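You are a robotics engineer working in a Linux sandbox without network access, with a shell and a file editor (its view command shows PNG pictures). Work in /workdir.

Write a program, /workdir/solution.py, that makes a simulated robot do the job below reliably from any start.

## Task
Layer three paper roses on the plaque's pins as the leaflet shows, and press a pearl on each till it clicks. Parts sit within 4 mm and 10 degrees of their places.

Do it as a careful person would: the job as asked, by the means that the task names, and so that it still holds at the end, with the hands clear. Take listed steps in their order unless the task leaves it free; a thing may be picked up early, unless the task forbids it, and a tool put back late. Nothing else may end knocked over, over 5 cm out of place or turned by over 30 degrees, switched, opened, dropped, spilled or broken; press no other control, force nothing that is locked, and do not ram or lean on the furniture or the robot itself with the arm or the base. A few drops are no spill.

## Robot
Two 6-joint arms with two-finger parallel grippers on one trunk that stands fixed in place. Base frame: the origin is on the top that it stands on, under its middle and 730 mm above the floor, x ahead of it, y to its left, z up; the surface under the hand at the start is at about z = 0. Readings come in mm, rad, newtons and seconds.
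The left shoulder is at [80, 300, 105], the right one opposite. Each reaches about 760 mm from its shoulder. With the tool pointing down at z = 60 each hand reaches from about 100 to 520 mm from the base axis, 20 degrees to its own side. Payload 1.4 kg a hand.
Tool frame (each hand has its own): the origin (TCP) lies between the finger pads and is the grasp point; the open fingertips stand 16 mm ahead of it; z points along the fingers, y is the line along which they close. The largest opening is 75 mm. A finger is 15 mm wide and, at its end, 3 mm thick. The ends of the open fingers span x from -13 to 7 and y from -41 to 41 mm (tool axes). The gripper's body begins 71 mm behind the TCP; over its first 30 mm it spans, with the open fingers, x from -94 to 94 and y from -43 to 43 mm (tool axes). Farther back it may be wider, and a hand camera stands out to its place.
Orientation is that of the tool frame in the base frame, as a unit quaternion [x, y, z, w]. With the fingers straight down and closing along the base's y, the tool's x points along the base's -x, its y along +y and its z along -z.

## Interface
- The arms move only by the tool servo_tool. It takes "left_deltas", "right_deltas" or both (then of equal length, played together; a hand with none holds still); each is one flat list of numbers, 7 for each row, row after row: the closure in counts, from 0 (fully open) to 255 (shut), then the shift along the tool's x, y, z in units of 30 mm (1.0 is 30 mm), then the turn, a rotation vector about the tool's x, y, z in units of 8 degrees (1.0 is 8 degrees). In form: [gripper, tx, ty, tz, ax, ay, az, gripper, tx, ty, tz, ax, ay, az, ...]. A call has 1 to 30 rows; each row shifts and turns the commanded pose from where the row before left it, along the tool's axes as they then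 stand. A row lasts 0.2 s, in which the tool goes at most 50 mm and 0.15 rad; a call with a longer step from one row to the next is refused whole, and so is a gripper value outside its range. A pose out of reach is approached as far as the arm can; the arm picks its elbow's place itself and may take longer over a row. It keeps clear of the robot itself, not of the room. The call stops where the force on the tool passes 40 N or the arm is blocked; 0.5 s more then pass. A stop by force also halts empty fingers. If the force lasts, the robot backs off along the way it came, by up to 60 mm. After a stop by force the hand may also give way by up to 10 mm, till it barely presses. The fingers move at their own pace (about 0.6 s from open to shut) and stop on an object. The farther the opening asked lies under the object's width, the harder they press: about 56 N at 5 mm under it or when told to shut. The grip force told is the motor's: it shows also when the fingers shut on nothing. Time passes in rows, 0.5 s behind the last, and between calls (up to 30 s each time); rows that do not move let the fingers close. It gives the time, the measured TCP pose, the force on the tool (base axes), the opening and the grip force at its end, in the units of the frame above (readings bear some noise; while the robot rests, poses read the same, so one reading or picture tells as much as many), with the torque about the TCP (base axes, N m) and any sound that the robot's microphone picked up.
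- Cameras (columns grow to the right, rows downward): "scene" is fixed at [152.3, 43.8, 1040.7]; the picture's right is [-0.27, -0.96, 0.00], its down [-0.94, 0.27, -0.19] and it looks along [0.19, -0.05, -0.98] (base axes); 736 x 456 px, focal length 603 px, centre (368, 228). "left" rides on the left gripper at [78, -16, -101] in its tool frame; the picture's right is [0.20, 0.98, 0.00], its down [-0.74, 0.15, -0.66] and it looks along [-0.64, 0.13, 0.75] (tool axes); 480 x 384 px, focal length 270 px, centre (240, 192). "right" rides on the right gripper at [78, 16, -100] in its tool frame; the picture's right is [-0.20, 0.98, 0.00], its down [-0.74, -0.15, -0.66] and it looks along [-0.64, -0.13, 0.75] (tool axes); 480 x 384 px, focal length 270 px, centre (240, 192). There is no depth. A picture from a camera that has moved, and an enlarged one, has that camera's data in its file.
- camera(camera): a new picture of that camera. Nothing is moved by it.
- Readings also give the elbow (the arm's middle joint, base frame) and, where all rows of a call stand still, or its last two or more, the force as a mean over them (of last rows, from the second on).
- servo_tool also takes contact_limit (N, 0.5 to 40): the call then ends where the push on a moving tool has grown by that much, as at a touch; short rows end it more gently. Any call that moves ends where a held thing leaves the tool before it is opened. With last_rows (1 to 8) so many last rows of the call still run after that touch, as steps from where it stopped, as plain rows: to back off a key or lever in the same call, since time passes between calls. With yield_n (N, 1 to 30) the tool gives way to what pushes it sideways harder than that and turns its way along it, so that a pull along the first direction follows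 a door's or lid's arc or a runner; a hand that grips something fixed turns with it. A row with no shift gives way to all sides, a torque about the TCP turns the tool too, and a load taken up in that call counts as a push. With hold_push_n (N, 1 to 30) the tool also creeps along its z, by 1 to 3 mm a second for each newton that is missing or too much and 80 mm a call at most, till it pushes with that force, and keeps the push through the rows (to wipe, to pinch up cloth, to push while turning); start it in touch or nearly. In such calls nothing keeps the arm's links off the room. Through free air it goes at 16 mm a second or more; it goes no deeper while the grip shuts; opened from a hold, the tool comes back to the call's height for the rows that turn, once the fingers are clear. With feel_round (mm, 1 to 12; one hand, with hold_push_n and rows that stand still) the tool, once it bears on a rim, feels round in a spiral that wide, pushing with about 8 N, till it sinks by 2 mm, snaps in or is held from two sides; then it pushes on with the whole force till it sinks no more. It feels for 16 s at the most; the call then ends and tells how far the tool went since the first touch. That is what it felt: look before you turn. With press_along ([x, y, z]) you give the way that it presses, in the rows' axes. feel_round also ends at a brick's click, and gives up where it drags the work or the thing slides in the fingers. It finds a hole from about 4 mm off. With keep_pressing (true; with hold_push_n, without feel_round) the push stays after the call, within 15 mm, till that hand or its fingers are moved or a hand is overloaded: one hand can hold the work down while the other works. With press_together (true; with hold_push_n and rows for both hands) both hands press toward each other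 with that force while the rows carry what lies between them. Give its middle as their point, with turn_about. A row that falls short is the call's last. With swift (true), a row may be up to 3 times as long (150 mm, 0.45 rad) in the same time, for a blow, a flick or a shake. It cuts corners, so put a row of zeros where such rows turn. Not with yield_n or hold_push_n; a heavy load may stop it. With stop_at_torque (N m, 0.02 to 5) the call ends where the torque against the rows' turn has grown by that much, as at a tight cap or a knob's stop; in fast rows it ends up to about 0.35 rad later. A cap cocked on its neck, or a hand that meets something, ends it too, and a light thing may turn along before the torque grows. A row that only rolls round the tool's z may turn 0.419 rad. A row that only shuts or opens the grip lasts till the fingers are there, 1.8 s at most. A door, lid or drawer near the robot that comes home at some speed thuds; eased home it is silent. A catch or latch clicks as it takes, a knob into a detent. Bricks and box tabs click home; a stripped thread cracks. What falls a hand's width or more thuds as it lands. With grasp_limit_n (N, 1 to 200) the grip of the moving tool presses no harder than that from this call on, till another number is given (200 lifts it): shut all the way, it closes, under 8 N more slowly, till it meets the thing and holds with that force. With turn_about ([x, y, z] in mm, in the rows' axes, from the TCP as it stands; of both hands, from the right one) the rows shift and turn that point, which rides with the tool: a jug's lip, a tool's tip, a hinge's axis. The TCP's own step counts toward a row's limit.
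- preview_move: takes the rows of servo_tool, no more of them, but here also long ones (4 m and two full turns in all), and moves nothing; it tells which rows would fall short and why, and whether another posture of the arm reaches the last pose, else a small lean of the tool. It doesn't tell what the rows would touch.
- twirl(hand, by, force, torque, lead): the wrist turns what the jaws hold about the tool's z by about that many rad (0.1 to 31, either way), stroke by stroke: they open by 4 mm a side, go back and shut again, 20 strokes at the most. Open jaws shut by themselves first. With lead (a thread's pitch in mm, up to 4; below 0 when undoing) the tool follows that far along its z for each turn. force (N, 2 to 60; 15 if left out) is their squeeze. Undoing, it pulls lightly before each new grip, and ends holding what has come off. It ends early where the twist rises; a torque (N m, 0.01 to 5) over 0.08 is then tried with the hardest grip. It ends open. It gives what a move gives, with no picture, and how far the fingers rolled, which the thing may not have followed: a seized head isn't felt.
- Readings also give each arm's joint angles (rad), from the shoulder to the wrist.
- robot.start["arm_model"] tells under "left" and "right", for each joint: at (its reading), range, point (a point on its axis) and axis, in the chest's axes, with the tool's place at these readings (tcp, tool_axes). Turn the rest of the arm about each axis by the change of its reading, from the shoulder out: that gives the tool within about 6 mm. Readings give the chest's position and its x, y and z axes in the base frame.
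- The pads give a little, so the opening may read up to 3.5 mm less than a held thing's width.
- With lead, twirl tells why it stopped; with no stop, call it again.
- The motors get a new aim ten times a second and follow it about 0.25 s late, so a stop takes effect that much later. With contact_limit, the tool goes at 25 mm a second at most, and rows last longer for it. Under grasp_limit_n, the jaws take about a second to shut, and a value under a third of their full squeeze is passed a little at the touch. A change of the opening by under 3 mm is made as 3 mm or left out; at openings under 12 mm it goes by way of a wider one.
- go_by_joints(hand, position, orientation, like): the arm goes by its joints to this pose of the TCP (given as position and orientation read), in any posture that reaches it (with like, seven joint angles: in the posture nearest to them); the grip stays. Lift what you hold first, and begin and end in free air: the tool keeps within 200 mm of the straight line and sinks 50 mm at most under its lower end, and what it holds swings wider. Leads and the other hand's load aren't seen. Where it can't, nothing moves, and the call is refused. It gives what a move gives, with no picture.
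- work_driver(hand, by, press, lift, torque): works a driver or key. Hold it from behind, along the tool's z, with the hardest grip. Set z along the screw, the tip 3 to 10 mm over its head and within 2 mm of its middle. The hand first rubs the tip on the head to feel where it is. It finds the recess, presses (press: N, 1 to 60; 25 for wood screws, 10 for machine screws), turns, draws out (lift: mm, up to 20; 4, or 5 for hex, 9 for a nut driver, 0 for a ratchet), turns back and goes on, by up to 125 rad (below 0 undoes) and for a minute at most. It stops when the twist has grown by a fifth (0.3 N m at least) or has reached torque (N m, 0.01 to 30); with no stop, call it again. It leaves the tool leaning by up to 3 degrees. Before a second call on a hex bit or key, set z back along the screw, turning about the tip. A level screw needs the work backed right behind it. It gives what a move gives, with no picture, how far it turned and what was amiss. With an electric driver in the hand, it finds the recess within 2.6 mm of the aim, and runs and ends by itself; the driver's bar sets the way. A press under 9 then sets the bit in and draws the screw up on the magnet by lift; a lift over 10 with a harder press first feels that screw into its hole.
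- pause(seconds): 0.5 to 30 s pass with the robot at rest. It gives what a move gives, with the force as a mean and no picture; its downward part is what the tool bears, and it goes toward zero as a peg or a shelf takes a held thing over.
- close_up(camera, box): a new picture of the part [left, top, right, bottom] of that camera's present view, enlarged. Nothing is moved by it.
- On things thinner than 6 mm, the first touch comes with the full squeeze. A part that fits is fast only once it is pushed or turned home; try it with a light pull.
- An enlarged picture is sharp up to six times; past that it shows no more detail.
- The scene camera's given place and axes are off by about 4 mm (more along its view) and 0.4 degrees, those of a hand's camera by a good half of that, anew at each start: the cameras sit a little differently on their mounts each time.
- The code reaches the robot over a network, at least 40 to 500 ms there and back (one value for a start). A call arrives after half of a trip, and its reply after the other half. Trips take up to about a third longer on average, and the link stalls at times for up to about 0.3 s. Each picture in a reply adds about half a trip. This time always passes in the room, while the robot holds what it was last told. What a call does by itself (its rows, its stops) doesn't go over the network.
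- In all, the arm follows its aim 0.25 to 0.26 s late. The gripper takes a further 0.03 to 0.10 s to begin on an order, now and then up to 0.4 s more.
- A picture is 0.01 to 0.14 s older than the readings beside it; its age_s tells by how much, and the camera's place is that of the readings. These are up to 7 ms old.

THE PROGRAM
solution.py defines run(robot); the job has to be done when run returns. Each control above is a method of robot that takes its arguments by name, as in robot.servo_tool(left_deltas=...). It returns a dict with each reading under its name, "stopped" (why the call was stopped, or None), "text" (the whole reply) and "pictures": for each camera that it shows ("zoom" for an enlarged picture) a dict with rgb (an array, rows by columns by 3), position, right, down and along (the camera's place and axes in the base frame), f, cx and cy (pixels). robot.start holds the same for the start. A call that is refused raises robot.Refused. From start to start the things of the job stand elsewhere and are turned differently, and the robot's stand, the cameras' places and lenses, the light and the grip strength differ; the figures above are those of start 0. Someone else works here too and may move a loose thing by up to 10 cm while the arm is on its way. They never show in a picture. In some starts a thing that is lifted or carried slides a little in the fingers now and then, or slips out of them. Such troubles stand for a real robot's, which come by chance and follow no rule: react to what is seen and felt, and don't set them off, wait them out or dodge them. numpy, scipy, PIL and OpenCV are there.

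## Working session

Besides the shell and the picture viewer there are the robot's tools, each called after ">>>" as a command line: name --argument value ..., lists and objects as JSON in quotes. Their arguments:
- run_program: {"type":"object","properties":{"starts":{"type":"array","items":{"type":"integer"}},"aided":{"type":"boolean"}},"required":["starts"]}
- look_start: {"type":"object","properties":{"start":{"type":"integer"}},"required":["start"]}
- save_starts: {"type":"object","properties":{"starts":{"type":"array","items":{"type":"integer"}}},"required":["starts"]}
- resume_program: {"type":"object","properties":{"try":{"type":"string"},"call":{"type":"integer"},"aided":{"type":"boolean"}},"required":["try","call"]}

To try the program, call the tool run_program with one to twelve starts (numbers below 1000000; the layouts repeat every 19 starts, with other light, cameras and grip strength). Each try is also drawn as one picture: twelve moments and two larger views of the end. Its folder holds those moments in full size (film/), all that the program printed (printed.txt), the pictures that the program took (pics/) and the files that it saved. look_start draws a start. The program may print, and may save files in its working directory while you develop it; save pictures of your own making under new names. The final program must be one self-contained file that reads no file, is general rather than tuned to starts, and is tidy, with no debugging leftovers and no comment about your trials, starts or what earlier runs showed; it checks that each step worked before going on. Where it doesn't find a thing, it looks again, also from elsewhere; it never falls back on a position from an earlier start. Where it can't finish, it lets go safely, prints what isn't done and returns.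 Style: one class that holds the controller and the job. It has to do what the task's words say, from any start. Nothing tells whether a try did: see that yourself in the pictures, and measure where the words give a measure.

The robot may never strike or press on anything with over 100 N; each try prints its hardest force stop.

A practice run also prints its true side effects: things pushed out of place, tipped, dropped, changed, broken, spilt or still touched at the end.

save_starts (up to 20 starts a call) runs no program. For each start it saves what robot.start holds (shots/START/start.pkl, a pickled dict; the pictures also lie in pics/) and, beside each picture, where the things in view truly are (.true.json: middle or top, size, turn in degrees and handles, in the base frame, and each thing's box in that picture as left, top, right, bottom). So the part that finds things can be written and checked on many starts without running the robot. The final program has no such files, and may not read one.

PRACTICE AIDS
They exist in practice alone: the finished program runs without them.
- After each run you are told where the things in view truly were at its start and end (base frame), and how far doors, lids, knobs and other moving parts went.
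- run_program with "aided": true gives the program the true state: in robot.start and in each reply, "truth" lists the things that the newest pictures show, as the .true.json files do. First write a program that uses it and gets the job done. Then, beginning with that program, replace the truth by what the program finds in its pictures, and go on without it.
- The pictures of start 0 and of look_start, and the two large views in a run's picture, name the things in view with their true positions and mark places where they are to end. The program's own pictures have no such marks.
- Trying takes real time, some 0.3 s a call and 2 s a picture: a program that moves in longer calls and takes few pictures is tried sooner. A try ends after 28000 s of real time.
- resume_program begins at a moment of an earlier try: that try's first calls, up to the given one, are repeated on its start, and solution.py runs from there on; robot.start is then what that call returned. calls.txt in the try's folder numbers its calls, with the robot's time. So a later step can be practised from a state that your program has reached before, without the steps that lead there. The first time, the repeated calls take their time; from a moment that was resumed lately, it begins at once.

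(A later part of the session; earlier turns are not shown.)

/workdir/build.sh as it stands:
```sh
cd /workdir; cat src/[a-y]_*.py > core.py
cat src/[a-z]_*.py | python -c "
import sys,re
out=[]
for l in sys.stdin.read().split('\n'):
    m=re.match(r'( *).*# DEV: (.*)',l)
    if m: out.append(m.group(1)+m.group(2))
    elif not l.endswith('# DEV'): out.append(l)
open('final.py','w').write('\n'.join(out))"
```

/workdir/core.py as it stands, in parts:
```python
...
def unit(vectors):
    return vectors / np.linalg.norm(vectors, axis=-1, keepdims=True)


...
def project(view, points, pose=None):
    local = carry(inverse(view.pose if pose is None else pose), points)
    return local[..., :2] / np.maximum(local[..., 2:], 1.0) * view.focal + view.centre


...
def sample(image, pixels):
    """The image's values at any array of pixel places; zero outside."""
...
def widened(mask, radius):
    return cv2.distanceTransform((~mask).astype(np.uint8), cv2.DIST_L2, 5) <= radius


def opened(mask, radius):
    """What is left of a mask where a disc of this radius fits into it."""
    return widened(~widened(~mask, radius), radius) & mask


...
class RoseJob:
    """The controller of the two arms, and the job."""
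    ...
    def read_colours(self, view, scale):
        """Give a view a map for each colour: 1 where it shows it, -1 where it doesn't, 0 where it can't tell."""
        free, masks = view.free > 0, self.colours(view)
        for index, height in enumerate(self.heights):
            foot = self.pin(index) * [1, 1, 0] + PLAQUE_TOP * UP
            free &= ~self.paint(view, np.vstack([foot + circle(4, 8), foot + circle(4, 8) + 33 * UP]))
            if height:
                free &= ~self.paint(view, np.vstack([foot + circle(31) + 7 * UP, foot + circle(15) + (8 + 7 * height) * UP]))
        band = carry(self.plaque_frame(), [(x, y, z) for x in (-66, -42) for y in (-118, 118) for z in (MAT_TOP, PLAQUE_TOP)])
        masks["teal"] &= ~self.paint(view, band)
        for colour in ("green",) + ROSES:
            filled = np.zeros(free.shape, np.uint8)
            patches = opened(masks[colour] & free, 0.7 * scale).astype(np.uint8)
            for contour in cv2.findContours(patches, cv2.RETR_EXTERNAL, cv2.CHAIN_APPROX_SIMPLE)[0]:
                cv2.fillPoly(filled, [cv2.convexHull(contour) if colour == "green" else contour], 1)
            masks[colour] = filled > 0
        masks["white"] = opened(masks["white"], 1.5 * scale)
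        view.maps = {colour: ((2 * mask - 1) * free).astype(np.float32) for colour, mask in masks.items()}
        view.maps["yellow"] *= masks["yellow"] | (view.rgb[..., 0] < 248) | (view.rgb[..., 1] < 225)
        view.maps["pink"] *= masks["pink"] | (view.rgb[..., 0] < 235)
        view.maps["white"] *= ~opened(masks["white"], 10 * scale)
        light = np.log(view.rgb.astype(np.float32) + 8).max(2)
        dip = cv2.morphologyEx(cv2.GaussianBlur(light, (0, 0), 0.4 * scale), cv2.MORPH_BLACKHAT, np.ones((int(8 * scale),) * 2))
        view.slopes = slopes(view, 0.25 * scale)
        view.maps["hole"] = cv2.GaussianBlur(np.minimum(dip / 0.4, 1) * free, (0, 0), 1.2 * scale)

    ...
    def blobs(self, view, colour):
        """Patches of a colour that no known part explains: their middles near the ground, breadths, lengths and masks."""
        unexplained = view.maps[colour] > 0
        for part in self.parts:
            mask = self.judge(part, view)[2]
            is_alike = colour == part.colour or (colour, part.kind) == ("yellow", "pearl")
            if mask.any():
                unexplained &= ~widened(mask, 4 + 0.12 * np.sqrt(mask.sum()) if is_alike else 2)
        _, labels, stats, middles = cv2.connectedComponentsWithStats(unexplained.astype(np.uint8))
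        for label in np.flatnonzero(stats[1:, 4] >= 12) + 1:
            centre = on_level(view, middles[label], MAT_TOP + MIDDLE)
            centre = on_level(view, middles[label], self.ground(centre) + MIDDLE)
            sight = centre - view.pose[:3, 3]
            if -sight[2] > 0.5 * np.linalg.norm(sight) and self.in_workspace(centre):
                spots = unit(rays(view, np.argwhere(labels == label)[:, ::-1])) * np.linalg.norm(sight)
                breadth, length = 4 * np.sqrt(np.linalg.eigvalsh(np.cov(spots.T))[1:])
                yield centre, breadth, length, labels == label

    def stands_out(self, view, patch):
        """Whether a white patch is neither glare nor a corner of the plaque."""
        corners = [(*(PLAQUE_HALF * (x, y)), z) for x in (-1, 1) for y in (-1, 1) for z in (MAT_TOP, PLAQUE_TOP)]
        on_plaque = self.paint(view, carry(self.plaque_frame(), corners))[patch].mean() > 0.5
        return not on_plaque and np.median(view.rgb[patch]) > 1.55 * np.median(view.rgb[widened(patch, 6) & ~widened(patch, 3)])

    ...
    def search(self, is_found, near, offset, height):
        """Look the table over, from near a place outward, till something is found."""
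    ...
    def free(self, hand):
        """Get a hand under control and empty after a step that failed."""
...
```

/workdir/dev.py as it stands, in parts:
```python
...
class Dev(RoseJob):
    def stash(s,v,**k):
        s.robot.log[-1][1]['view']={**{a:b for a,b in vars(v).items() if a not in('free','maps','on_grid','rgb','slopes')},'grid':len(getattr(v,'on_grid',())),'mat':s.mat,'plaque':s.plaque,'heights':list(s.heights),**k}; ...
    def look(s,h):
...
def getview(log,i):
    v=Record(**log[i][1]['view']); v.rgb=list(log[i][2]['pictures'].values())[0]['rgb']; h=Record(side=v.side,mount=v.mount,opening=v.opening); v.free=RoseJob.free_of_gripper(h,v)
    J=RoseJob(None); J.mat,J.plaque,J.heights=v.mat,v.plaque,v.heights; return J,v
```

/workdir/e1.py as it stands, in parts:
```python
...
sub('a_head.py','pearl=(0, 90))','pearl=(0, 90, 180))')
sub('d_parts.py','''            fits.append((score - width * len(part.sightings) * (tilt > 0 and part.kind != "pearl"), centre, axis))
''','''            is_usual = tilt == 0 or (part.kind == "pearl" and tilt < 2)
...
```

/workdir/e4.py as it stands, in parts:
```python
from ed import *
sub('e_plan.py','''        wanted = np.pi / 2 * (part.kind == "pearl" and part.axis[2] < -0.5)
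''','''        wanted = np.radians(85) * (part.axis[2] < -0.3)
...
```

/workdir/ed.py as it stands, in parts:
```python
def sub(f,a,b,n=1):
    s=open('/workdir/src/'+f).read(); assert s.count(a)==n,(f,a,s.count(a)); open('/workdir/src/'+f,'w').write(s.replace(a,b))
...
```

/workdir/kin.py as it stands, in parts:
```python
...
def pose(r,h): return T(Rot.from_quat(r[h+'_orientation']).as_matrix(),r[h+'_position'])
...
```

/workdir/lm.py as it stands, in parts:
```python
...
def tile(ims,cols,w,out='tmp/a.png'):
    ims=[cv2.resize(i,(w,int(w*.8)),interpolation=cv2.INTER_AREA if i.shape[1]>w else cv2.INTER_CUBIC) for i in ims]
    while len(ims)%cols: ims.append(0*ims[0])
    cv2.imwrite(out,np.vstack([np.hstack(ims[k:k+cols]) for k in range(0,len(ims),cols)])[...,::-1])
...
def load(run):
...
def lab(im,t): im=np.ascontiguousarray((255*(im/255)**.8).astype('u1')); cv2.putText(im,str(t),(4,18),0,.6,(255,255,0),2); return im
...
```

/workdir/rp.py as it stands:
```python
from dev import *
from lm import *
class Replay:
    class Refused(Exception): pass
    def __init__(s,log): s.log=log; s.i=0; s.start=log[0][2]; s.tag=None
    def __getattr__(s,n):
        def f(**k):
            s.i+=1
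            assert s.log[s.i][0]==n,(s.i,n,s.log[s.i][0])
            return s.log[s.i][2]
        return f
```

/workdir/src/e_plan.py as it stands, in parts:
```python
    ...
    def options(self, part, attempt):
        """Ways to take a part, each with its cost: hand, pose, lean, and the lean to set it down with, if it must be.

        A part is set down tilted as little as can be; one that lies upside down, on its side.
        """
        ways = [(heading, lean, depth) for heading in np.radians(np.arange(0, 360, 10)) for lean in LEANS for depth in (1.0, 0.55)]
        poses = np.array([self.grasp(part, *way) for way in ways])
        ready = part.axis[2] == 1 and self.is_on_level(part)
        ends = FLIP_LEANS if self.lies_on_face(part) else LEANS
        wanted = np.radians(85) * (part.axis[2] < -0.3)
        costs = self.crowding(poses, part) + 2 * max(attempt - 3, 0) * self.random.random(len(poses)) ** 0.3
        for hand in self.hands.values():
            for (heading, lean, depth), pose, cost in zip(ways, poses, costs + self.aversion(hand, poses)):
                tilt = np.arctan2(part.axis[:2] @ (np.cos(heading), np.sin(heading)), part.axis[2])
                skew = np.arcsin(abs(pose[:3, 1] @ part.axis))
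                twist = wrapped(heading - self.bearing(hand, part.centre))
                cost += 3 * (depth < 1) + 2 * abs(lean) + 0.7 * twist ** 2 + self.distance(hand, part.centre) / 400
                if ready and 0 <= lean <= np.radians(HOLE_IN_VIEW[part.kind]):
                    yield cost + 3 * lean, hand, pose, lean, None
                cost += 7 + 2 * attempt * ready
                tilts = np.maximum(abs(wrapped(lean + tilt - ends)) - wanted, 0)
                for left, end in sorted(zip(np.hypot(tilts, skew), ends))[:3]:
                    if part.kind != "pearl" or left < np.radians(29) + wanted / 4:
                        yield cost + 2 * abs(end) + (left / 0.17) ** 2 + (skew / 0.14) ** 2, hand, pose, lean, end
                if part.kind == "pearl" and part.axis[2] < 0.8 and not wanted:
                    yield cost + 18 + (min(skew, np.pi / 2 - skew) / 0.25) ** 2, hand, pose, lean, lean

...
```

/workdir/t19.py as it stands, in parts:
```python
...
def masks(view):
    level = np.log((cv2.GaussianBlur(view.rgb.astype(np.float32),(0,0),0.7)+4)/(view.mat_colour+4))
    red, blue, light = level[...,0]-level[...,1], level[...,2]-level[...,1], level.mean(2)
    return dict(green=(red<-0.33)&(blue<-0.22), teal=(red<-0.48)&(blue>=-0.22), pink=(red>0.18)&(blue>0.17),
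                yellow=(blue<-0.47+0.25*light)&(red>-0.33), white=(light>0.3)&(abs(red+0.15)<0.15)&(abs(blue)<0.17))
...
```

View /workdir/tmp/a.png

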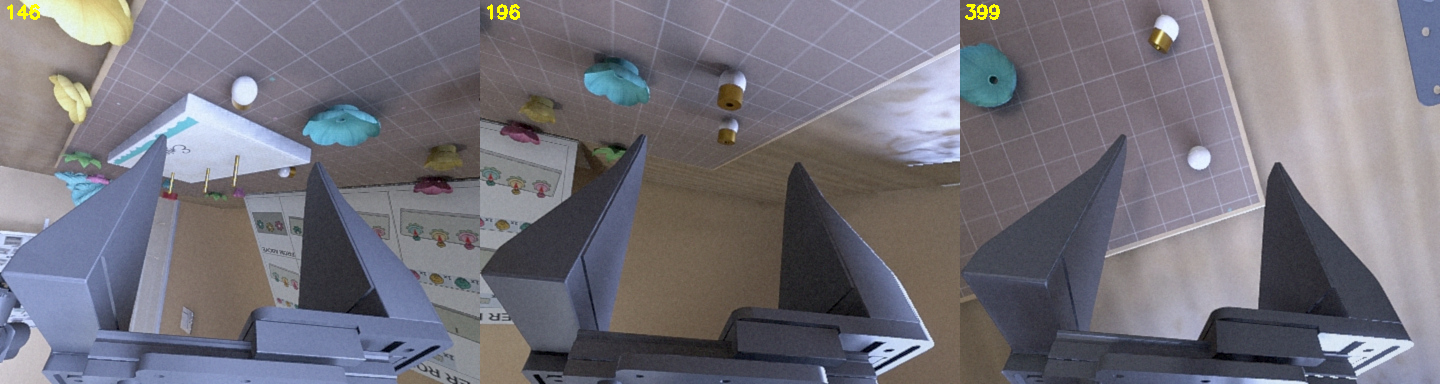

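```bash
cd /workdir; cat > t85.py <<'E'
from rp import *
log=load(sys.argv[1]); P=np.array(eval(sys.argv[2]),float); ims=[]
for i in range(int(sys.argv[3]),int(sys.argv[4])):
    if log[i][0]!='camera': continue
    J,v=getview(log,i); px=project(v,P)
    if sample(v.free,px)<.5 or unit(v.pose[:3,3]-P)[2]<.5: continue
    J.read_colours(v,1.3); c,r=px.round().astype(int)
    level = np.log((cv2.GaussianBlur(v.rgb.astype(np.float32), (0, 0), 0.8) + 4) / (v.mat_colour + 4))[r-2:r+3,c-2:c+3].mean((0,1))
    red,blue,light=level[0]-level[1],level[2]-level[1],level.mean()
    print(i,px,'d',np.linalg.norm(v.pose[:3,3]-P).round(),'rgb',v.rgb[r-2:r+3,c-2:c+3].mean((0,1)),'mat',v.mat_colour,'red blue light',np.array([red,blue,light]),'w',blue-red+.25*light,'map',v.maps['white'][r,c],[ (np.round([b,l],1),J.stands_out(v,p),np.median(v.rgb[p]),np.median(v.rgb[widened(p, 6) & ~widened(p, 3)])) for ce,b,l,p in J.blobs(v,'white') if np.linalg.norm(ce-P)<15])
    im=v.rgb.copy(); m=v.maps['white']>0; im[m&~ndimage.binary_erosion(m)]=(255,0,0)
    pad=np.pad(im,((50,50),(50,50),(0,0))); ims.append(lab(cv2.resize(pad[r+10:r+90,c:c+100],(300,240)),i))
tile(ims[:10],5,300)
E
python t85.py 026_start950 "(265.5,385.6,20)" 399 581
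```

```text
399 [238.05 157.91] d 168.0 rgb [218.28 231.16 253.6 ] mat [96. 86. 95.] red blue light [-0.16 -0.    0.9 ] w 0.3844087403329053 map 1.0 [(array([33.1, 91.1]), np.False_, np.float64(137.0), np.float64(128.0))]
420 [376.77  86.91] d 166.0 rgb [209.72 224.72 250.56] mat [106.  99. 110.] red blue light [-0.13  0.01  0.75] w 0.3265889101614451 map 0.0 [(array([1.7, 4.1]), np.False_, np.float64(174.0), np.float64(120.0)), (array([ 9.1, 16.8]), np.False_, np.float64(142.0), np.float64(127.0))]
424 [406.43 117.34] d 141.0 rgb [163.28 173.88 211.12] mat [89. 80. 90.] red blue light [-0.16  0.08  0.71] w 0.4151648221307015 map 0.0 [(array([2. , 3.4]), np.False_, np.float64(96.0), np.float64(92.0)), (array([1.4, 3.4]), np.False_, np.float64(148.0), np.float64(103.5)), (array([2.6, 5.4]), np.False_, np.float64(105.0), np.float64(101.0))]
428 [404.16 117.53] d 141.0 rgb [188.44 201.6  236.72] mat [96.  87.  96.5] red blue light [-0.16  0.06  0.77] w 0.4110820630620835 map 0.0 [(array([2.6, 3.9]), np.False_, np.float64(102.0), np.float64(100.0)), (array([1.6, 3.6]), np.False_, np.float64(153.0), np.float64(108.0)), (array([1.4, 2.1]), np.False_, np.float64(103.0), np.float64(95.5))]
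431 [403.52 117.3 ] d 141.0 rgb [197.6  211.64 243.68] mat [102.   93.  103.5] red blue light [-0.15  0.04  0.75] w 0.37803060995400195 map 0.0 [(array([2.7, 3.9]), np.False_, np.float64(111.0), np.float64(105.5)), (array([1.7, 3.5]), np.False_, np.float64(165.0), np.float64(111.0)), (array([0.9, 4. ]), np.False_, np.float64(113.0), np.float64(119.0))]
510 [147.05  84.95] d 256.0 rgb [239.16 253.44 253.36] mat [114.  104.  116.5] red blue light [-0.15 -0.11  0.78] w 0.23273224689134378 map 1.0 []
530 [461.4   12.11] d 286.0 rgb [183.76 191.64 213.76] mat [86. 77. 84.] red blue light [-0.14  0.02  0.83] w 0.3754007075770093 map 0.0 []
553 [284.15  36.41] d 264.0 rgb [247.32 253.6  254.28] mat [97. 88. 92.] red blue light [-0.12 -0.04  0.97] w 0.3228442429532796 map 0.0 []
561 [184.45  73.47] d 295.0 rgb [222.68 233.48 244.04] mat [107.   98.  108.5] red blue light [-0.13 -0.05  0.77] w 0.27110773978001745 map 1.0 []
579 [397.95 156.36] d 278.0 rgb [193.84 201.92 225.  ] mat [114.5 107.  121.5] red blue light [-0.1  -0.02  0.56] w 0.22705583998043255 map 1.0 [(array([10.7, 16.9]), np.True_, np.float64(228.0), np.float64(141.0))]
```

View /workdir/tmp/a.png

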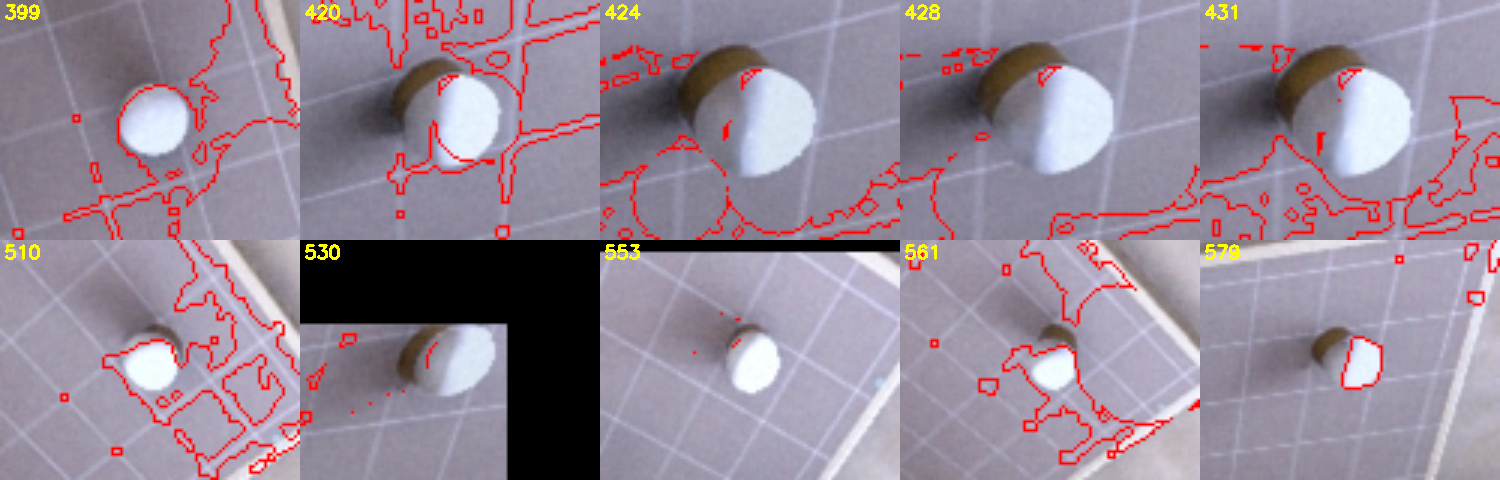

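```bash
cd /workdir; cp core.py tmp/core_old.py; cat > e5.py <<'E'
from ed import *
sub('d_parts.py','''        view.maps["white"] *= ~opened(masks["white"], 10 * scale)
        light = np.log(view.rgb.astype(np.float32) + 8).max(2)
        dip = cv2.morphologyEx(cv2.GaussianBlur(light, (0, 0), 0.4 * scale), cv2.MORPH_BLACKHAT, np.ones((int(8 * scale),) * 2))
''','''        light = cv2.GaussianBlur(np.log(view.rgb.astype(np.float32) + 8).max(2), (0, 0), 0.4 * scale)
        dip = cv2.morphologyEx(light, cv2.MORPH_BLACKHAT, np.ones((int(8 * scale),) * 2))
        view.bright = opened(cv2.morphologyEx(light, cv2.MORPH_TOPHAT, np.ones((int(20 * scale),) * 2)) > 0.3, 1.5 * scale)
        view.maps["white"] *= view.bright | ~opened(masks["white"], 10 * scale)
''')
sub('d_parts.py','''        unexplained = view.maps[colour] > 0
''','''        unexplained = (view.maps[colour] > 0) & (view.bright | (colour != "white"))
''')
E
python e5.py; sh build.sh; sed -i "s/'slopes')}/'slopes','bright')}/" dev.py; python t85.py 026_start950 "(265.5,385.6,20)" 399 581 | sed 's/.*map/map/'
cat > t86.py <<'E'
from rp import *
import re
sys.path.insert(0,'tmp'); import core_old
from multiprocessing import Pool
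def cands(J,v):
    J.read_colours(v,1.3); out=[]
    for c,b,l,p in J.blobs(v,'white'):
        if .55<l/14<1.5 and b>3.5 and (v.free[widened(p,2)]>0).mean()>.97 and J.stands_out(v,p): out.append(c)
    return out
def one(run):
    log=load(run); txt=open(f'runs/{run}/out.txt').read()
    P=np.array([list(map(float,m.split())) for m in re.findall(r'found pearl white \[([^]]*)\]',txt)])
    n=np.zeros((2,2),int); extra=[]
    for i in range(1,min(len(log),420)):
        if log[i][0]!='camera' or log[i][1]['view']['plaque'] is None or (i>100 and i%3): continue
        J,v=getview(log,i); O=core_old.RoseJob(None); O.mat,O.plaque,O.heights=J.mat,J.plaque,J.heights
        for k,X in enumerate((O,J)):
            for c in cands(X,v):
                t=np.linalg.norm(P[:,:2]-c[:2],axis=1).min()<16; n[k,int(t)]+=1
                if k and not t: extra.append((i,c[:2].round().tolist()))
    return run,n.tolist(),extra[:4]
if __name__=='__main__':
    with Pool(4) as p:
        for r in p.map(one,sys.argv[1:]): print(*r)
E
nproc; python t86.py 026_start950 026_start953 026_start957 026_start6 026_start13 026_start901 026_start903 026_start910 024_start16 024_start18 024_start25 022_start8 022_start10 022_start12 022_start14 022_start32
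```

```text
map 1.0 [(array([13.8, 15.1]), np.True_, np.float64(221.0), np.float64(110.0))]
map 1.0 [(array([ 9.7, 15.6]), np.True_, np.float64(234.0), np.float64(126.0))]
map 1.0 [(array([ 9.2, 15.7]), np.True_, np.float64(219.0), np.float64(119.5))]
map 1.0 [(array([ 9.5, 15.9]), np.True_, np.float64(228.0), np.float64(124.0))]
map 1.0 [(array([ 9.4, 15.7]), np.True_, np.float64(237.0), np.float64(129.0))]
map 1.0 [(array([12.6, 15.1]), np.True_, np.float64(247.0), np.float64(145.0))]
map 1.0 [(array([ 8.7, 13.4]), np.True_, np.float64(222.0), np.float64(137.0))]
map 1.0 [(array([11.2, 14.9]), np.True_, np.float64(252.0), np.float64(154.0))]
map 1.0 [(array([10.9, 16.1]), np.True_, np.float64(245.0), np.float64(147.0))]
map 1.0 [(array([ 9.6, 14.9]), np.True_, np.float64(234.5), np.float64(142.0))]
2
026_start950 [[0, 28], [2, 32]] [(81, [407.0, -64.0]), (402, [233.0, 347.0])]
026_start953 [[4, 21], [2, 21]] [(381, [552.0, -140.0]), (396, [553.0, -139.0])]
026_start957 [[4, 24], [3, 24]] [(70, [572.0, -329.0]), (162, [406.0, -161.0]), (177, [405.0, -160.0])]
026_start6 [[1, 33], [1, 33]] [(318, [280.0, -6.0])]
026_start13 [[0, 23], [0, 22]] []
026_start901 [[0, 13], [0, 13]] []
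026_start903 [[1, 19], [0, 19]] []
026_start910 [[0, 27], [0, 26]] []
024_start16 [[10, 25], [6, 26]] [(225, [280.0, 126.0]), (225, [404.0, -11.0]), (231, [280.0, 126.0]), (240, [279.0, 126.0])]
024_start18 [[6, 29], [9, 30]] [(219, [279.0, -113.0]), (219, [350.0, -113.0]), (258, [280.0, 107.0]), (261, [280.0, 106.0])]
024_start25 [[2, 26], [3, 26]] [(88, [280.0, -7.0]), (96, [280.0, -6.0]), (100, [280.0, -6.0])]
022_start8 [[1, 20], [1, 21]] [(249, [275.0, -3.0])]
022_start10 [[0, 15], [0, 15]] []
022_start12 [[0, 30], [0, 30]] []
022_start14 [[2, 20], [1, 19]] [(372, [384.0, 17.0])]
022_start32 [[1, 14], [0, 15]] []
```

```bash
cd /workdir; awk -F'[][ ]+' '{n=$2+0} (n>=760 && n<=935)' runs/026_start6/out.txt | grep -v 'check\|lined\|sunk\|centred\|hold' | sed 's/ q\[[^]]*\]//g; s/pearl white//; s/crowd 0.0//' | cut -c1-190; cat > t87.py <<'E'
import re,glob,numpy as np
for f in sorted(glob.glob('/workdir/runs/02[2-9]_start*/out.txt')):
    L=open(f).read().split('\n')
    for k,l in enumerate(L):
        m=re.search(r'plan pearl white \[([^]]*)\] tilt (\d+) az (-?\d+).*\| (\w+) head (-?\d+) \(bear (-?\d+) r (\d+)\) lean (-?\d+) end (-?\d+) crowd ([\d.]+)',l)
        if not m or m[2]=='0': continue
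        nxt=[]
        for x in L[k+1:]:
            if ' plan ' in x or '=====' in x: break
            nxt.append(x)
        t='\n'.join(nxt); g=re.search(r'grip opening ([\d.]+)',t); fo=re.findall(r'found pearl white \[([^]]*)\] tilt (\d+)',t); tr=re.search(r"TROUBLE RuntimeError\(.(.{0,60})",t)
        if 'inspect False' in t: continue
        sk=abs((int(m[5])-int(m[3])+90)%180-90)
        print(f.split('/')[-2][2:],l[1:5],'tilt',m[2],'skew',sk,'twist',(int(m[5])-int(m[6])+180)%360-180,'r',m[7],'lean',m[8],m[9],'crowd',m[10],'open',g and g[1],'->',[x[1] for x in fo],tr[1] if tr else '')
E
python t87.py > tmp/o.txt; wc -l tmp/o.txt; awk '$6>40 || NF>18' tmp/o.txt | cut -c1-170
```

```text
[764  1315]    !! servo_tool None ['heard: snap']
[765  1316]   bore 38 [-0.45  0.31 -0.9 ] clicked True
[765  1316] ===== pearl 1
[765  1316] plan  [319.5 -49.7  15.8] tilt 90 az -43 n1 | right head -40 (bear 41 r 366) lean -40 end 40  0.5s
[771  1332]   inspect True  [320.7 -47.6  15.8] tilt 90 az -40 n1
[776  1346]   grip opening 12.6 tipz 16.16 moved [-0.1   0.19  0.  ]
[776  1346]   put_down
[780  1357]    !! servo_tool None ["right hand out of reach, approached as far as the arm can: row 3 (row 3: the arm would meet the robot's body; short by 6.0 mm and 0.017 rad)"]
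[780  1357] TROUBLE RuntimeError("the arm can't get there") ['put_down', 'put_down', 'go', 'pass_through', 'follow', 'play_aims']
[783  1363]   put_down
[791  1376]    found  [144.8 -56.1  16. ] tilt 0 az -0 n1 
[791  1376]   put at [144.33 -57.66  16.79]
[791  1376] plan  [144.8 -56.1  16. ] tilt 0 az -0 n1 | left head -80 (bear -78 r 371) lean 0 end None  0.3s
[799  1400]   inspect True  [144.7 -55.5  16. ] tilt 0 az 180 n1
[824  1442]   grip opening 12.9 tipz 15.06 moved [-0.38 -1.42  0.64]
[838  1463]   bore 22 [-0.09 -0.06 -0.09] clicked False
[845  1471]   seated True 0.94 
[860  1495]    !! servo_tool None ['heard: snap']
[861  1497]   bore 38 [ 0.65 -0.16 -1.02] clicked True
[861  1497] ===== pearl 2
[861  1497] plan  [402.4   6.2  15.8] tilt 90 az -40 n1 | right head 50 (bear 39 r 466) lean 16 end 16  1.6s
[869  1520]   inspect True  [403.5   7.9  15.9] tilt 90 az -37 n1
[875  1535]   grip opening 17.4 tipz 13.7 moved [-0.1  0.1 -0. ]
[875  1535]   put_down
[887  1557]    found  [147.9 -57.9  16. ] tilt 90 az 20 n1 
[887  1557]   put at [143.06 -57.53  17.37]
[887  1557] plan  [147.9 -57.9  16. ] tilt 90 az 20 n1 | right head 10 (bear 66 r 254) lean -36 end 40 crowd 1.2 0.5s
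[891  1570]   inspect True  [147.5 -57.6  15.9] tilt 90 az 16 n1
[897  1584]    !! servo_tool stopped in row 1 (right hand): the held thing left the tool; the commanded pose is now the measured one ['stopped in row 1 (right hand): the held thing left the 
[897  1584] TROUBLE RuntimeError('stopped in row 1 (right hand): the held thing left the tool; the commanded pose is now the measured one') ['grip', 'grip', 'set_grip', 'set_grip', 'play_aim
[903  1593]    found  [145.8 -54.7  15.9] tilt 90 az 18 n1 
[903  1593] plan  [145.8 -54.7  15.9] tilt 90 az 18 n1 | left head -170 (bear -78 r 370) lean 24 end -40  0.3s
[911  1619]   inspect True  [145.7 -54.6  15.9] tilt 90 az 16 n1
[917  1634]   grip opening 12.9 tipz 14.0 moved [-0.09  0.17  0.02]
[917  1634]   put_down
[927  1656]    found  [275.6 295.2  16. ] tilt 0 az -180 n1 
[927  1656]   put at [270.5  297.21  18.52]
[927  1656] plan  [275.6 295.2  16. ] tilt 0 az -180 n1 | left head -0 (bear -3 r 208) lean 0 end None  0.2s
[931  1665]   inspect True  [275.5 295.2  16. ] tilt 0 az -0 n1
136 tmp/o.txt
2_start10 658  tilt 90 skew 88 twist 36 r 491 lean 24 24 crowd 0.0 open 17.5 -> ['90'] 
2_start10 679  tilt 90 skew 1 twist 53 r 273 lean 40 -40 crowd 0.0 open 12.5 -> ['0'] 
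2_start10 748  tilt 121 skew 3 twist -2 r 509 lean 36 36 crowd 1.5 open 12.5 -> ['88'] 
2_start10 765  tilt 88 skew 3 twist 3 r 283 lean 40 -40 crowd 0.0 open 12.5 -> ['0'] 
2_start10 831  tilt 90 skew 1 twist 21 r 473 lean 40 -40 crowd 0.0 open 12.7 -> ['0'] 
2_start12 705  tilt 90 skew 3 twist -1 r 421 lean 0 0 crowd 0.0 open 12.6 -> ['90'] 
2_start12 719  tilt 90 skew 85 twist -6 r 288 lean 0 0 crowd 0.0 open 17.5 -> ['90'] 
2_start12 733  tilt 90 skew 7 twist -46 r 286 lean 40 -40 crowd 0.0 open 12.6 -> ['0'] 
2_start12 813  tilt 90 skew 87 twist 19 r 486 lean 24 24 crowd 0.0 open 17.5 -> ['90'] 
2_start12 834  tilt 90 skew 2 twist 54 r 288 lean 40 -40 crowd 0.0 open 12.8 -> ['0'] 
2_start12 910  tilt 90 skew 2 twist 33 r 409 lean 0 0 crowd 0.0 open 12.6 -> ['90'] 
2_start12 931  tilt 90 skew 1 twist 3 r 299 lean 0 0 crowd 0.0 open 12.6 -> ['90'] 
2_start12 947  tilt 90 skew 1 twist 3 r 300 lean 0 0 crowd 0.0 open 12.8 -> ['90'] 
2_start12 963  tilt 90 skew 3 twist 3 r 299 lean 0 0 crowd 0.0 open 12.9 -> ['90'] 
2_start12 980  tilt 90 skew 4 twist 3 r 299 lean 4 4 crowd 0.0 open 12.8 -> ['90'] 
2_start12 998  tilt 90 skew 3 twist 3 r 299 lean 0 0 crowd 0.0 open 12.9 -> ['90'] 
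2_start12 1014 tilt 90 skew 2 twist 3 r 298 lean 4 4 crowd 0.0 open 12.9 -> ['90'] 
2_start12 1030 tilt 90 skew 1 twist 3 r 300 lean 20 20 crowd 0.0 open 12.8 -> ['90'] 
2_start12 1046 tilt 90 skew 5 twist -7 r 299 lean 16 16 crowd 0.0 open 12.6 -> ['90'] 
2_start12 1061 tilt 90 skew 9 twist 13 r 299 lean 24 24 crowd 0.0 open 12.6 -> ['90'] 
2_start12 1076 tilt 90 skew 77 twist -9 r 411 lean 28 28 crowd 0.0 open 18.7 -> ['90'] 
2_start12 1099 tilt 90 skew 6 twist 84 r 289 lean 36 -40 crowd 0.0 open 12.8 -> ['0'] 
2_start13 727  tilt 90 skew 5 twist -23 r 412 lean 0 0 crowd 0.0 open 12.5 -> ['90'] 
2_start13 746  tilt 90 skew 0 twist -9 r 290 lean 40 -40 crowd 0.0 open 12.5 -> ['0'] 
2_start13 841  tilt 90 skew 2 twist -56 r 510 lean 40 -40 crowd 0.0 open 12.7 -> ['0'] 
2_start13 924  tilt 90 skew 65 twist 11 r 484 lean 36 36 crowd 1.4 open 28.1 -> ['90'] the fingers have missed it') ['grip', 'grip']
2_start13 939  tilt 90 skew 67 twist 21 r 494 lean 36 36 crowd 2.6 open 18.3 -> ['90'] 
2_start13 957  tilt 90 skew 5 twist -89 r 289 lean 24 -40 crowd 3.8 open 12.7 -> ['0'] 
2_start14 793  tilt 90 skew 10 twist 102 r 466 lean 24 -40 crowd 0.0 open 12.8 -> ['0'] 
2_start14 868  tilt 90 skew 90 twist 4 r 496 lean 32 32 crowd 0.0 open 17.5 -> ['90'] 
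2_start14 887  tilt 90 skew 1 twist 55 r 282 lean 40 -40 crowd 0.0 open 12.6 -> ['0'] 
2_start14 967  tilt 90 skew 88 twist 38 r 479 lean 16 16 crowd 0.0 open 17.6 -> ['90'] 
2_start14 984  tilt 90 skew 0 twist 52 r 287 lean 40 -40 crowd 0.0 open 12.4 -> ['0'] 
2_start16 1101 tilt 90 skew 3 twist 16 r 365 lean 40 -40 crowd 0.4 open 12.5 -> ['0'] 
2_start16 1161 tilt 90 skew 2 twist 19 r 413 lean 0 0 crowd 0.0 open 12.9 -> ['90'] 
2_start16 1178 tilt 90 skew 2 twist -6 r 518 lean 36 -40 crowd 0.3 open 12.5 -> ['0'] 
2_start18 835  tilt 90 skew 2 twist 103 r 403 lean 24 -40 crowd 0.0 open 12.4 -> ['0'] 
2_start18 984  tilt 90 skew 7 twist -115 r 542 lean -32 40 crowd 0.0 open 12.7 -> ['0'] 
2_start25 857  tilt 90 skew 4 twist 83 r 349 lean 40 -40 crowd 0.0 open 12.7 -> ['0'] 
2_start25 927  tilt 90 skew 4 twist 89 r 366 lean 40 -40 crowd 0.0 open 12.7 -> [] the arm can't get there") ['put_down', 'put_down', 'travel',
2_start32 667  tilt 90 skew 6 twist -23 r 411 lean 0 0 crowd 0.0 open 12.6 -> ['90'] 
2_start32 687  tilt 90 skew 3 twist -9 r 291 lean 40 -40 crowd 0.0 open 12.4 -> ['0'] 
2_start32 781  tilt 90 skew 4 twist -46 r 509 lean 40 -40 crowd 0.0 open 12.4 -> ['0'] 
2_start32 925  tilt 90 skew 66 twist 11 r 483 lean 36 36 crowd 0.8 open 27.6 -> ['90'] the fingers have missed it') ['grip', 'grip']
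2_start32 937  tilt 90 skew 60 twist 1 r 483 lean 28 28 crowd 0.0 open 27.6 -> ['90'] the fingers have missed it') ['grip', 'grip']
2_start32 951  tilt 90 skew 84 twist 20 r 485 lean 32 32 crowd 1.9 open 17.6 -> ['90'] 
2_start32 976  tilt 90 skew 0 twist -49 r 286 lean 36 -40 crowd 0.3 open 12.8 -> ['0'] 
2_start6 738  tilt 90 skew 3 twist 73 r 346 lean 40 -40 crowd 0.0 open 12.6 -> ['0'] 
2_start6 806  tilt 90 skew 3 twist -81 r 366 lean -40 40 crowd 0.0 open 12.9 -> ['0'] the arm can't get there") ['put_down', 'put_down', 'go', 'pa
2_start6 931  tilt 90 skew 1 twist 2 r 450 lean 16 16 crowd 0.0 open 12.6 -> ['90'] 
2_start6 948  tilt 90 skew 2 twist 81 r 318 lean -32 40 crowd 0.0 open 12.6 -> ['0'] 
2_start8 693  tilt 90 skew 2 twist -29 r 406 lean 40 -40 crowd 0.0 open 12.4 -> ['0'] 
2_start8 765  tilt 90 skew 1 twist -23 r 469 lean 40 -40 crowd 0.0 open 12.4 -> ['0'] 
2_start8 857  tilt 90 skew 3 twist 49 r 488 lean 40 -40 crowd 0.0 open 12.4 -> ['0'] 
4_start16 655  tilt 90 skew 5 twist 26 r 365 lean 40 -40 crowd 0.0 open 12.5 -> ['0'] 
4_start16 716  tilt 90 skew 87 twist -71 r 413 lean -15 -15 crowd 0.0 open 17.9 -> ['90'] 
4_start16 734  tilt 90 skew 2 twist -48 r 303 lean 40 -40 crowd 0.0 open 12.9 -> ['0'] 
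4_start16 813  tilt 90 skew 85 twist 24 r 513 lean 24 24 crowd 0.0 open 17.6 -> ['90'] 
4_start16 828  tilt 90 skew 1 twist 53 r 300 lean 40 -40 crowd 0.0 open 12.5 -> ['0'] 
4_start18 744  tilt 90 skew 1 twist -77 r 403 lean -22 40 crowd 0.0 open 12.9 -> ['0'] 
4_start18 889  tilt 90 skew 7 twist -115 r 542 lean -32 40 crowd 0.0 open 12.7 -> ['0'] 
4_start25 616  tilt 90 skew 4 twist -97 r 349 lean -40 40 crowd 0.0 open 13.1 -> ['0'] 
4_start25 680  tilt 90 skew 3 twist -81 r 367 lean -40 40 crowd 0.0 open 12.9 -> ['0'] the arm can't get there") ['put_down', 'put_down', 'go', 'pa
4_start25 774  tilt 90 skew 88 twist 11 r 466 lean 16 16 crowd 0.0 open 12.9 -> ['0'] 
4_start6 740  tilt 90 skew 4 twist -97 r 349 lean -40 40 crowd 0.0 open 4.8 -> [] the fingers have missed it') ['grip', 'grip']
4_start6 755  tilt 90 skew 2 twist -81 r 367 lean -40 40 crowd 0.0 open 11.4 -> [] 
4_start6 775  tilt 90 skew 90 twist -88 r 450 lean -15 -15 crowd 0.0 open 17.7 -> ['90'] 
4_start6 798  tilt 90 skew 2 twist -49 r 297 lean 40 -40 crowd 0.0 open 12.6 -> ['0'] 
4_start6 896  tilt 149 skew 12 twist 5 r 377 lean 32 32 crowd 0.3 open 12.6 -> ['167'] 
4_start6 915  tilt 167 skew 25 twist -32 r 279 lean 0 0 crowd 0.0 open 12.9 -> ['175'] 
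4_start6 929  tilt 175 skew 42 twist -20 r 322 lean 0 0 crowd 0.0 open 12.9 -> ['178'] 
4_start6 947  tilt 178 skew 8 twist -10 r 321 lean 4 4 crowd 0.0 open 12.6 -> ['179'] 
4_start6 963  tilt 179 skew 84 twist -30 r 321 lean 4 4 crowd 0.0 open 12.6 -> ['178'] 
4_start6 989  tilt 178 skew 9 twist 0 r 321 lean 12 12 crowd 0.0 open 12.6 -> ['177'] 
4_start6 1005 tilt 177 skew 47 twist -10 r 322 lean 4 4 crowd 0.0 open 12.6 -> ['176'] 
4_start6 1020 tilt 176 skew 78 twist -20 r 322 lean 24 24 crowd 0.0 open 12.9 -> ['171'] 
4_start6 1034 tilt 171 skew 49 twist -14 r 309 lean 24 24 crowd 0.0 open 12.9 -> ['163'] 
4_start6 1056 tilt 180 skew 54 twist 42 r 298 lean 12 12 crowd 0.0 open 12.9 -> ['173'] 
4_start6 1076 tilt 178 skew 34 twist 40 r 322 lean -15 -15 crowd 0.0 open 12.6 -> ['179'] 
4_start6 1092 tilt 179 skew 49 twist -30 r 322 lean 0 0 crowd 0.0 open 12.9 -> ['175'] 
4_start6 1106 tilt 175 skew 1 twist -10 r 322 lean 12 12 crowd 0.0 open 12.6 -> ['179'] 
4_start6 1123 tilt 179 skew 32 twist -40 r 320 lean -8 -8 crowd 0.0 open 12.9 -> ['147'] 
4_start6 1142 tilt 176 skew 26 twist -50 r 322 lean 20 20 crowd 0.0 open 12.6 -> ['179'] 
4_start6 1157 tilt 179 skew 54 twist -38 r 300 lean 40 40 crowd 0.0 open 12.9 -> ['178'] 
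4_start6 1174 tilt 178 skew 18 twist 0 r 322 lean 4 4 crowd 0.0 open 12.6 -> ['179'] 
6_start13 689  tilt 90 skew 5 twist -23 r 411 lean 0 0 crowd 0.0 open 12.8 -> ['90'] 
6_start13 705  tilt 90 skew 4 twist 1 r 289 lean 40 -40 crowd 0.0 open 12.7 -> ['0'] 
6_start13 779  tilt 90 skew 1 twist -56 r 510 lean 40 -40 crowd 0.0 open 12.7 -> ['0'] 
6_start13 879  tilt 87 skew 64 twist 11 r 484 lean 36 36 crowd 1.1 open 19.4 -> ['90'] 
6_start13 898  tilt 90 skew 8 twist -49 r 291 lean 36 -40 crowd 0.3 open 12.7 -> ['0'] 
6_start6 694  tilt 90 skew 3 twist 73 r 349 lean 40 -40 crowd 0.0 open 12.6 -> ['0'] 
6_start6 765  tilt 90 skew 3 twist -81 r 366 lean -40 40 crowd 0.0 open 12.6 -> ['0'] the arm can't get there") ['put_down', 'put_down', 'go', 'pa
6_start6 861  tilt 90 skew 90 twist 11 r 466 lean 16 16 crowd 0.0 open 17.4 -> ['90'] 
6_start6 887  tilt 90 skew 10 twist -56 r 254 lean -36 40 crowd 1.2 open None -> ['90'] stopped in row 1 (right hand): the held thing left the tool;
6_start6 903  tilt 90 skew 8 twist -92 r 370 lean 24 -40 crowd 0.0 open 12.9 -> ['0'] 
6_start950  75  tilt 90 skew 3 twist -5 r 510 lean 24 -40 crowd 0.0 open 12.7 -> ['90'] 
6_start950  96  tilt 90 skew 1 twist 83 r 221 lean 36 -40 crowd 0.3 open 11.8 -> ['180'] 
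6_start950 112  tilt 90 skew 83 twist -80 r 418 lean -8 -8 crowd 0.0 open 17.5 -> ['90'] 
6_start950 132  tilt 90 skew 10 twist 41 r 243 lean -28 40 crowd 3.2 open 11.9 -> [] 
6_start950 146  tilt 90 skew 90 twist -42 r 415 lean 0 0 crowd 0.0 open 17.6 -> ['90', '90'] 
6_start950 165  tilt 90 skew 10 twist -46 r 253 lean 0 0 crowd 0.0 open 12.5 -> ['90'] 
6_start950 180  tilt 90 skew 4 twist -7 r 225 lean -32 40 crowd 1.2 open 11.8 -> [] 
6_start950 196  tilt 90 skew 89 twist -40 r 242 lean 0 0 crowd 0.0 open 17.5 -> ['90'] 
6_start950 212  tilt 90 skew 10 twist 41 r 243 lean -28 40 crowd 4.4 open 12.5 -> [] 
6_start950 231  tilt 180 skew 10 twist -4 r 333 lean 40 -40 crowd 0.0 open 12.9 -> ['90', '90', '180'] 
6_start950 254  tilt 90 skew 3 twist -28 r 251 lean 40 -40 crowd 0.0 open 12.6 -> ['90'] 
6_start950 343  tilt 180 skew 10 twist -3 r 277 lean 40 -40 crowd 0.0 open 12.6 -> ['90', '90'] 
6_start950 362  tilt 90 skew 4 twist -144 r 197 lean -32 40 crowd 0.3 open None -> [] the arm can't get there") ['approach', 'travel', 'go', 'pass
6_start950 366  tilt 90 skew 82 twist -42 r 226 lean 0 0 crowd 0.0 open 17.6 -> ['90'] 
6_start950 382  tilt 90 skew 0 twist 52 r 238 lean 40 -40 crowd 0.0 open 12.6 -> [] 
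6_start950 399  tilt 90 skew 6 twist 46 r 197 lean 32 -40 crowd 1.2 open 12.6 -> ['0'] 
6_start953  87  tilt 90 skew 85 twist 10 r 531 lean 28 28 crowd 0.0 open 17.6 -> [] stopped in row 6 (left hand): the held thing left the tool; 
6_start953 105  tilt 90 skew 0 twist -2 r 407 lean 24 -40 crowd 0.0 open 12.3 -> ['90'] 
6_start953 125  tilt 90 skew 6 twist 81 r 214 lean 40 -40 crowd 0.0 open 12.0 -> ['180'] 
6_start953 144  tilt 90 skew 18 twist 57 r 279 lean 36 -40 crowd 0.3 open 12.0 -> ['180'] 
6_start953 166  tilt 180 skew 10 twist 3 r 291 lean 40 -40 crowd 0.0 open 12.7 -> ['90', '90'] 
6_start953 186  tilt 90 skew 11 twist -48 r 190 lean 40 -40 crowd 0.8 open 12.7 -> ['0'] 
6_start953 262  tilt 90 skew 1 twist 61 r 208 lean -40 40 crowd 0.0 open 12.5 -> ['0'] 
6_start953 339  tilt 52 skew 3 twist 9 r 566 lean 32 -15 crowd 1.9 open 12.7 -> ['0'] 
6_start957  90  tilt 90 skew 86 twist -42 r 499 lean 24 24 crowd 0.0 open 17.6 -> ['90'] 
6_start957 107  tilt 90 skew 88 twist -38 r 293 lean 0 0 crowd 0.0 open 17.6 -> ['90'] 
6_start957 122  tilt 90 skew 88 twist -38 r 292 lean 0 0 crowd 0.0 open 17.6 -> ['90'] 
6_start957 138  tilt 90 skew 87 twist -38 r 291 lean 0 0 crowd 0.0 open 17.6 -> ['90'] 
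6_start957 153  tilt 90 skew 87 twist -38 r 291 lean 0 0 crowd 0.0 open 17.6 -> ['90'] 
6_start957 169  tilt 90 skew 88 twist -38 r 292 lean 0 0 crowd 0.0 open 17.6 -> ['90'] 
6_start957 184  tilt 90 skew 87 twist -38 r 291 lean 0 0 crowd 0.0 open 17.6 -> ['90'] 
6_start957 201  tilt 90 skew 88 twist -38 r 290 lean 0 0 crowd 0.0 open 17.6 -> ['90'] 
6_start957 216  tilt 90 skew 89 twist -38 r 291 lean 0 0 crowd 0.0 open 17.6 -> ['90'] 
6_start957 233  tilt 90 skew 88 twist -38 r 292 lean 0 0 crowd 0.0 open 17.6 -> ['90'] 
6_start957 248  tilt 90 skew 88 twist -38 r 292 lean 0 0 crowd 0.0 open 17.6 -> ['90'] 
6_start957 263  tilt 90 skew 87 twist -38 r 290 lean 0 0 crowd 0.0 open 17.6 -> ['90'] 
6_start957 279  tilt 90 skew 87 twist 55 r 493 lean 24 24 crowd 0.0 open 17.6 -> ['90'] 
6_start957 300  tilt 90 skew 5 twist 43 r 278 lean 40 -40 crowd 0.0 open 12.8 -> ['0'] 
6_start957 369  tilt 90 skew 3 twist 52 r 290 lean 32 -40 crowd 0.0 open 12.6 -> ['90'] 
6_start957 391  tilt 90 skew 3 twist -13 r 353 lean 40 -40 crowd 0.0 open 12.6 -> ['0'] 
6_start957 470  tilt 90 skew 14 twist 109 r 501 lean -40 40 crowd 0.7 open 12.6 -> ['0'] 
```

```bash
cd /workdir; cat > e6.py <<'E'
from ed import *
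sub('e_plan.py','''                if ready and 0 <= lean''','''                cost += 25 * max(-lean - 0.4, 0) * (part.kind == "pearl")
                if ready and 0 <= lean''')
E
python e6.py; sh build.sh; cp devsol.py solution.py; cat > rep.sh <<'E'
for d in runs/$1_start*; do echo "== $d $(tail -1 $d/out.txt | cut -c1-60)"; grep -h 'TROUBLE\|!!\|END\|seated False' $d/out.txt | grep -v "heard: snap" | sed 's/RuntimeError//; s/np.float64//; s/; the commanded pose.*//' | cut -c1-${2:-150} | head -${3:-8}; done
E
du -sh runs; df -h . | tail -1
```

```text
8.3G	runs
/dev/vda        252G   11G   71G  14% /
```

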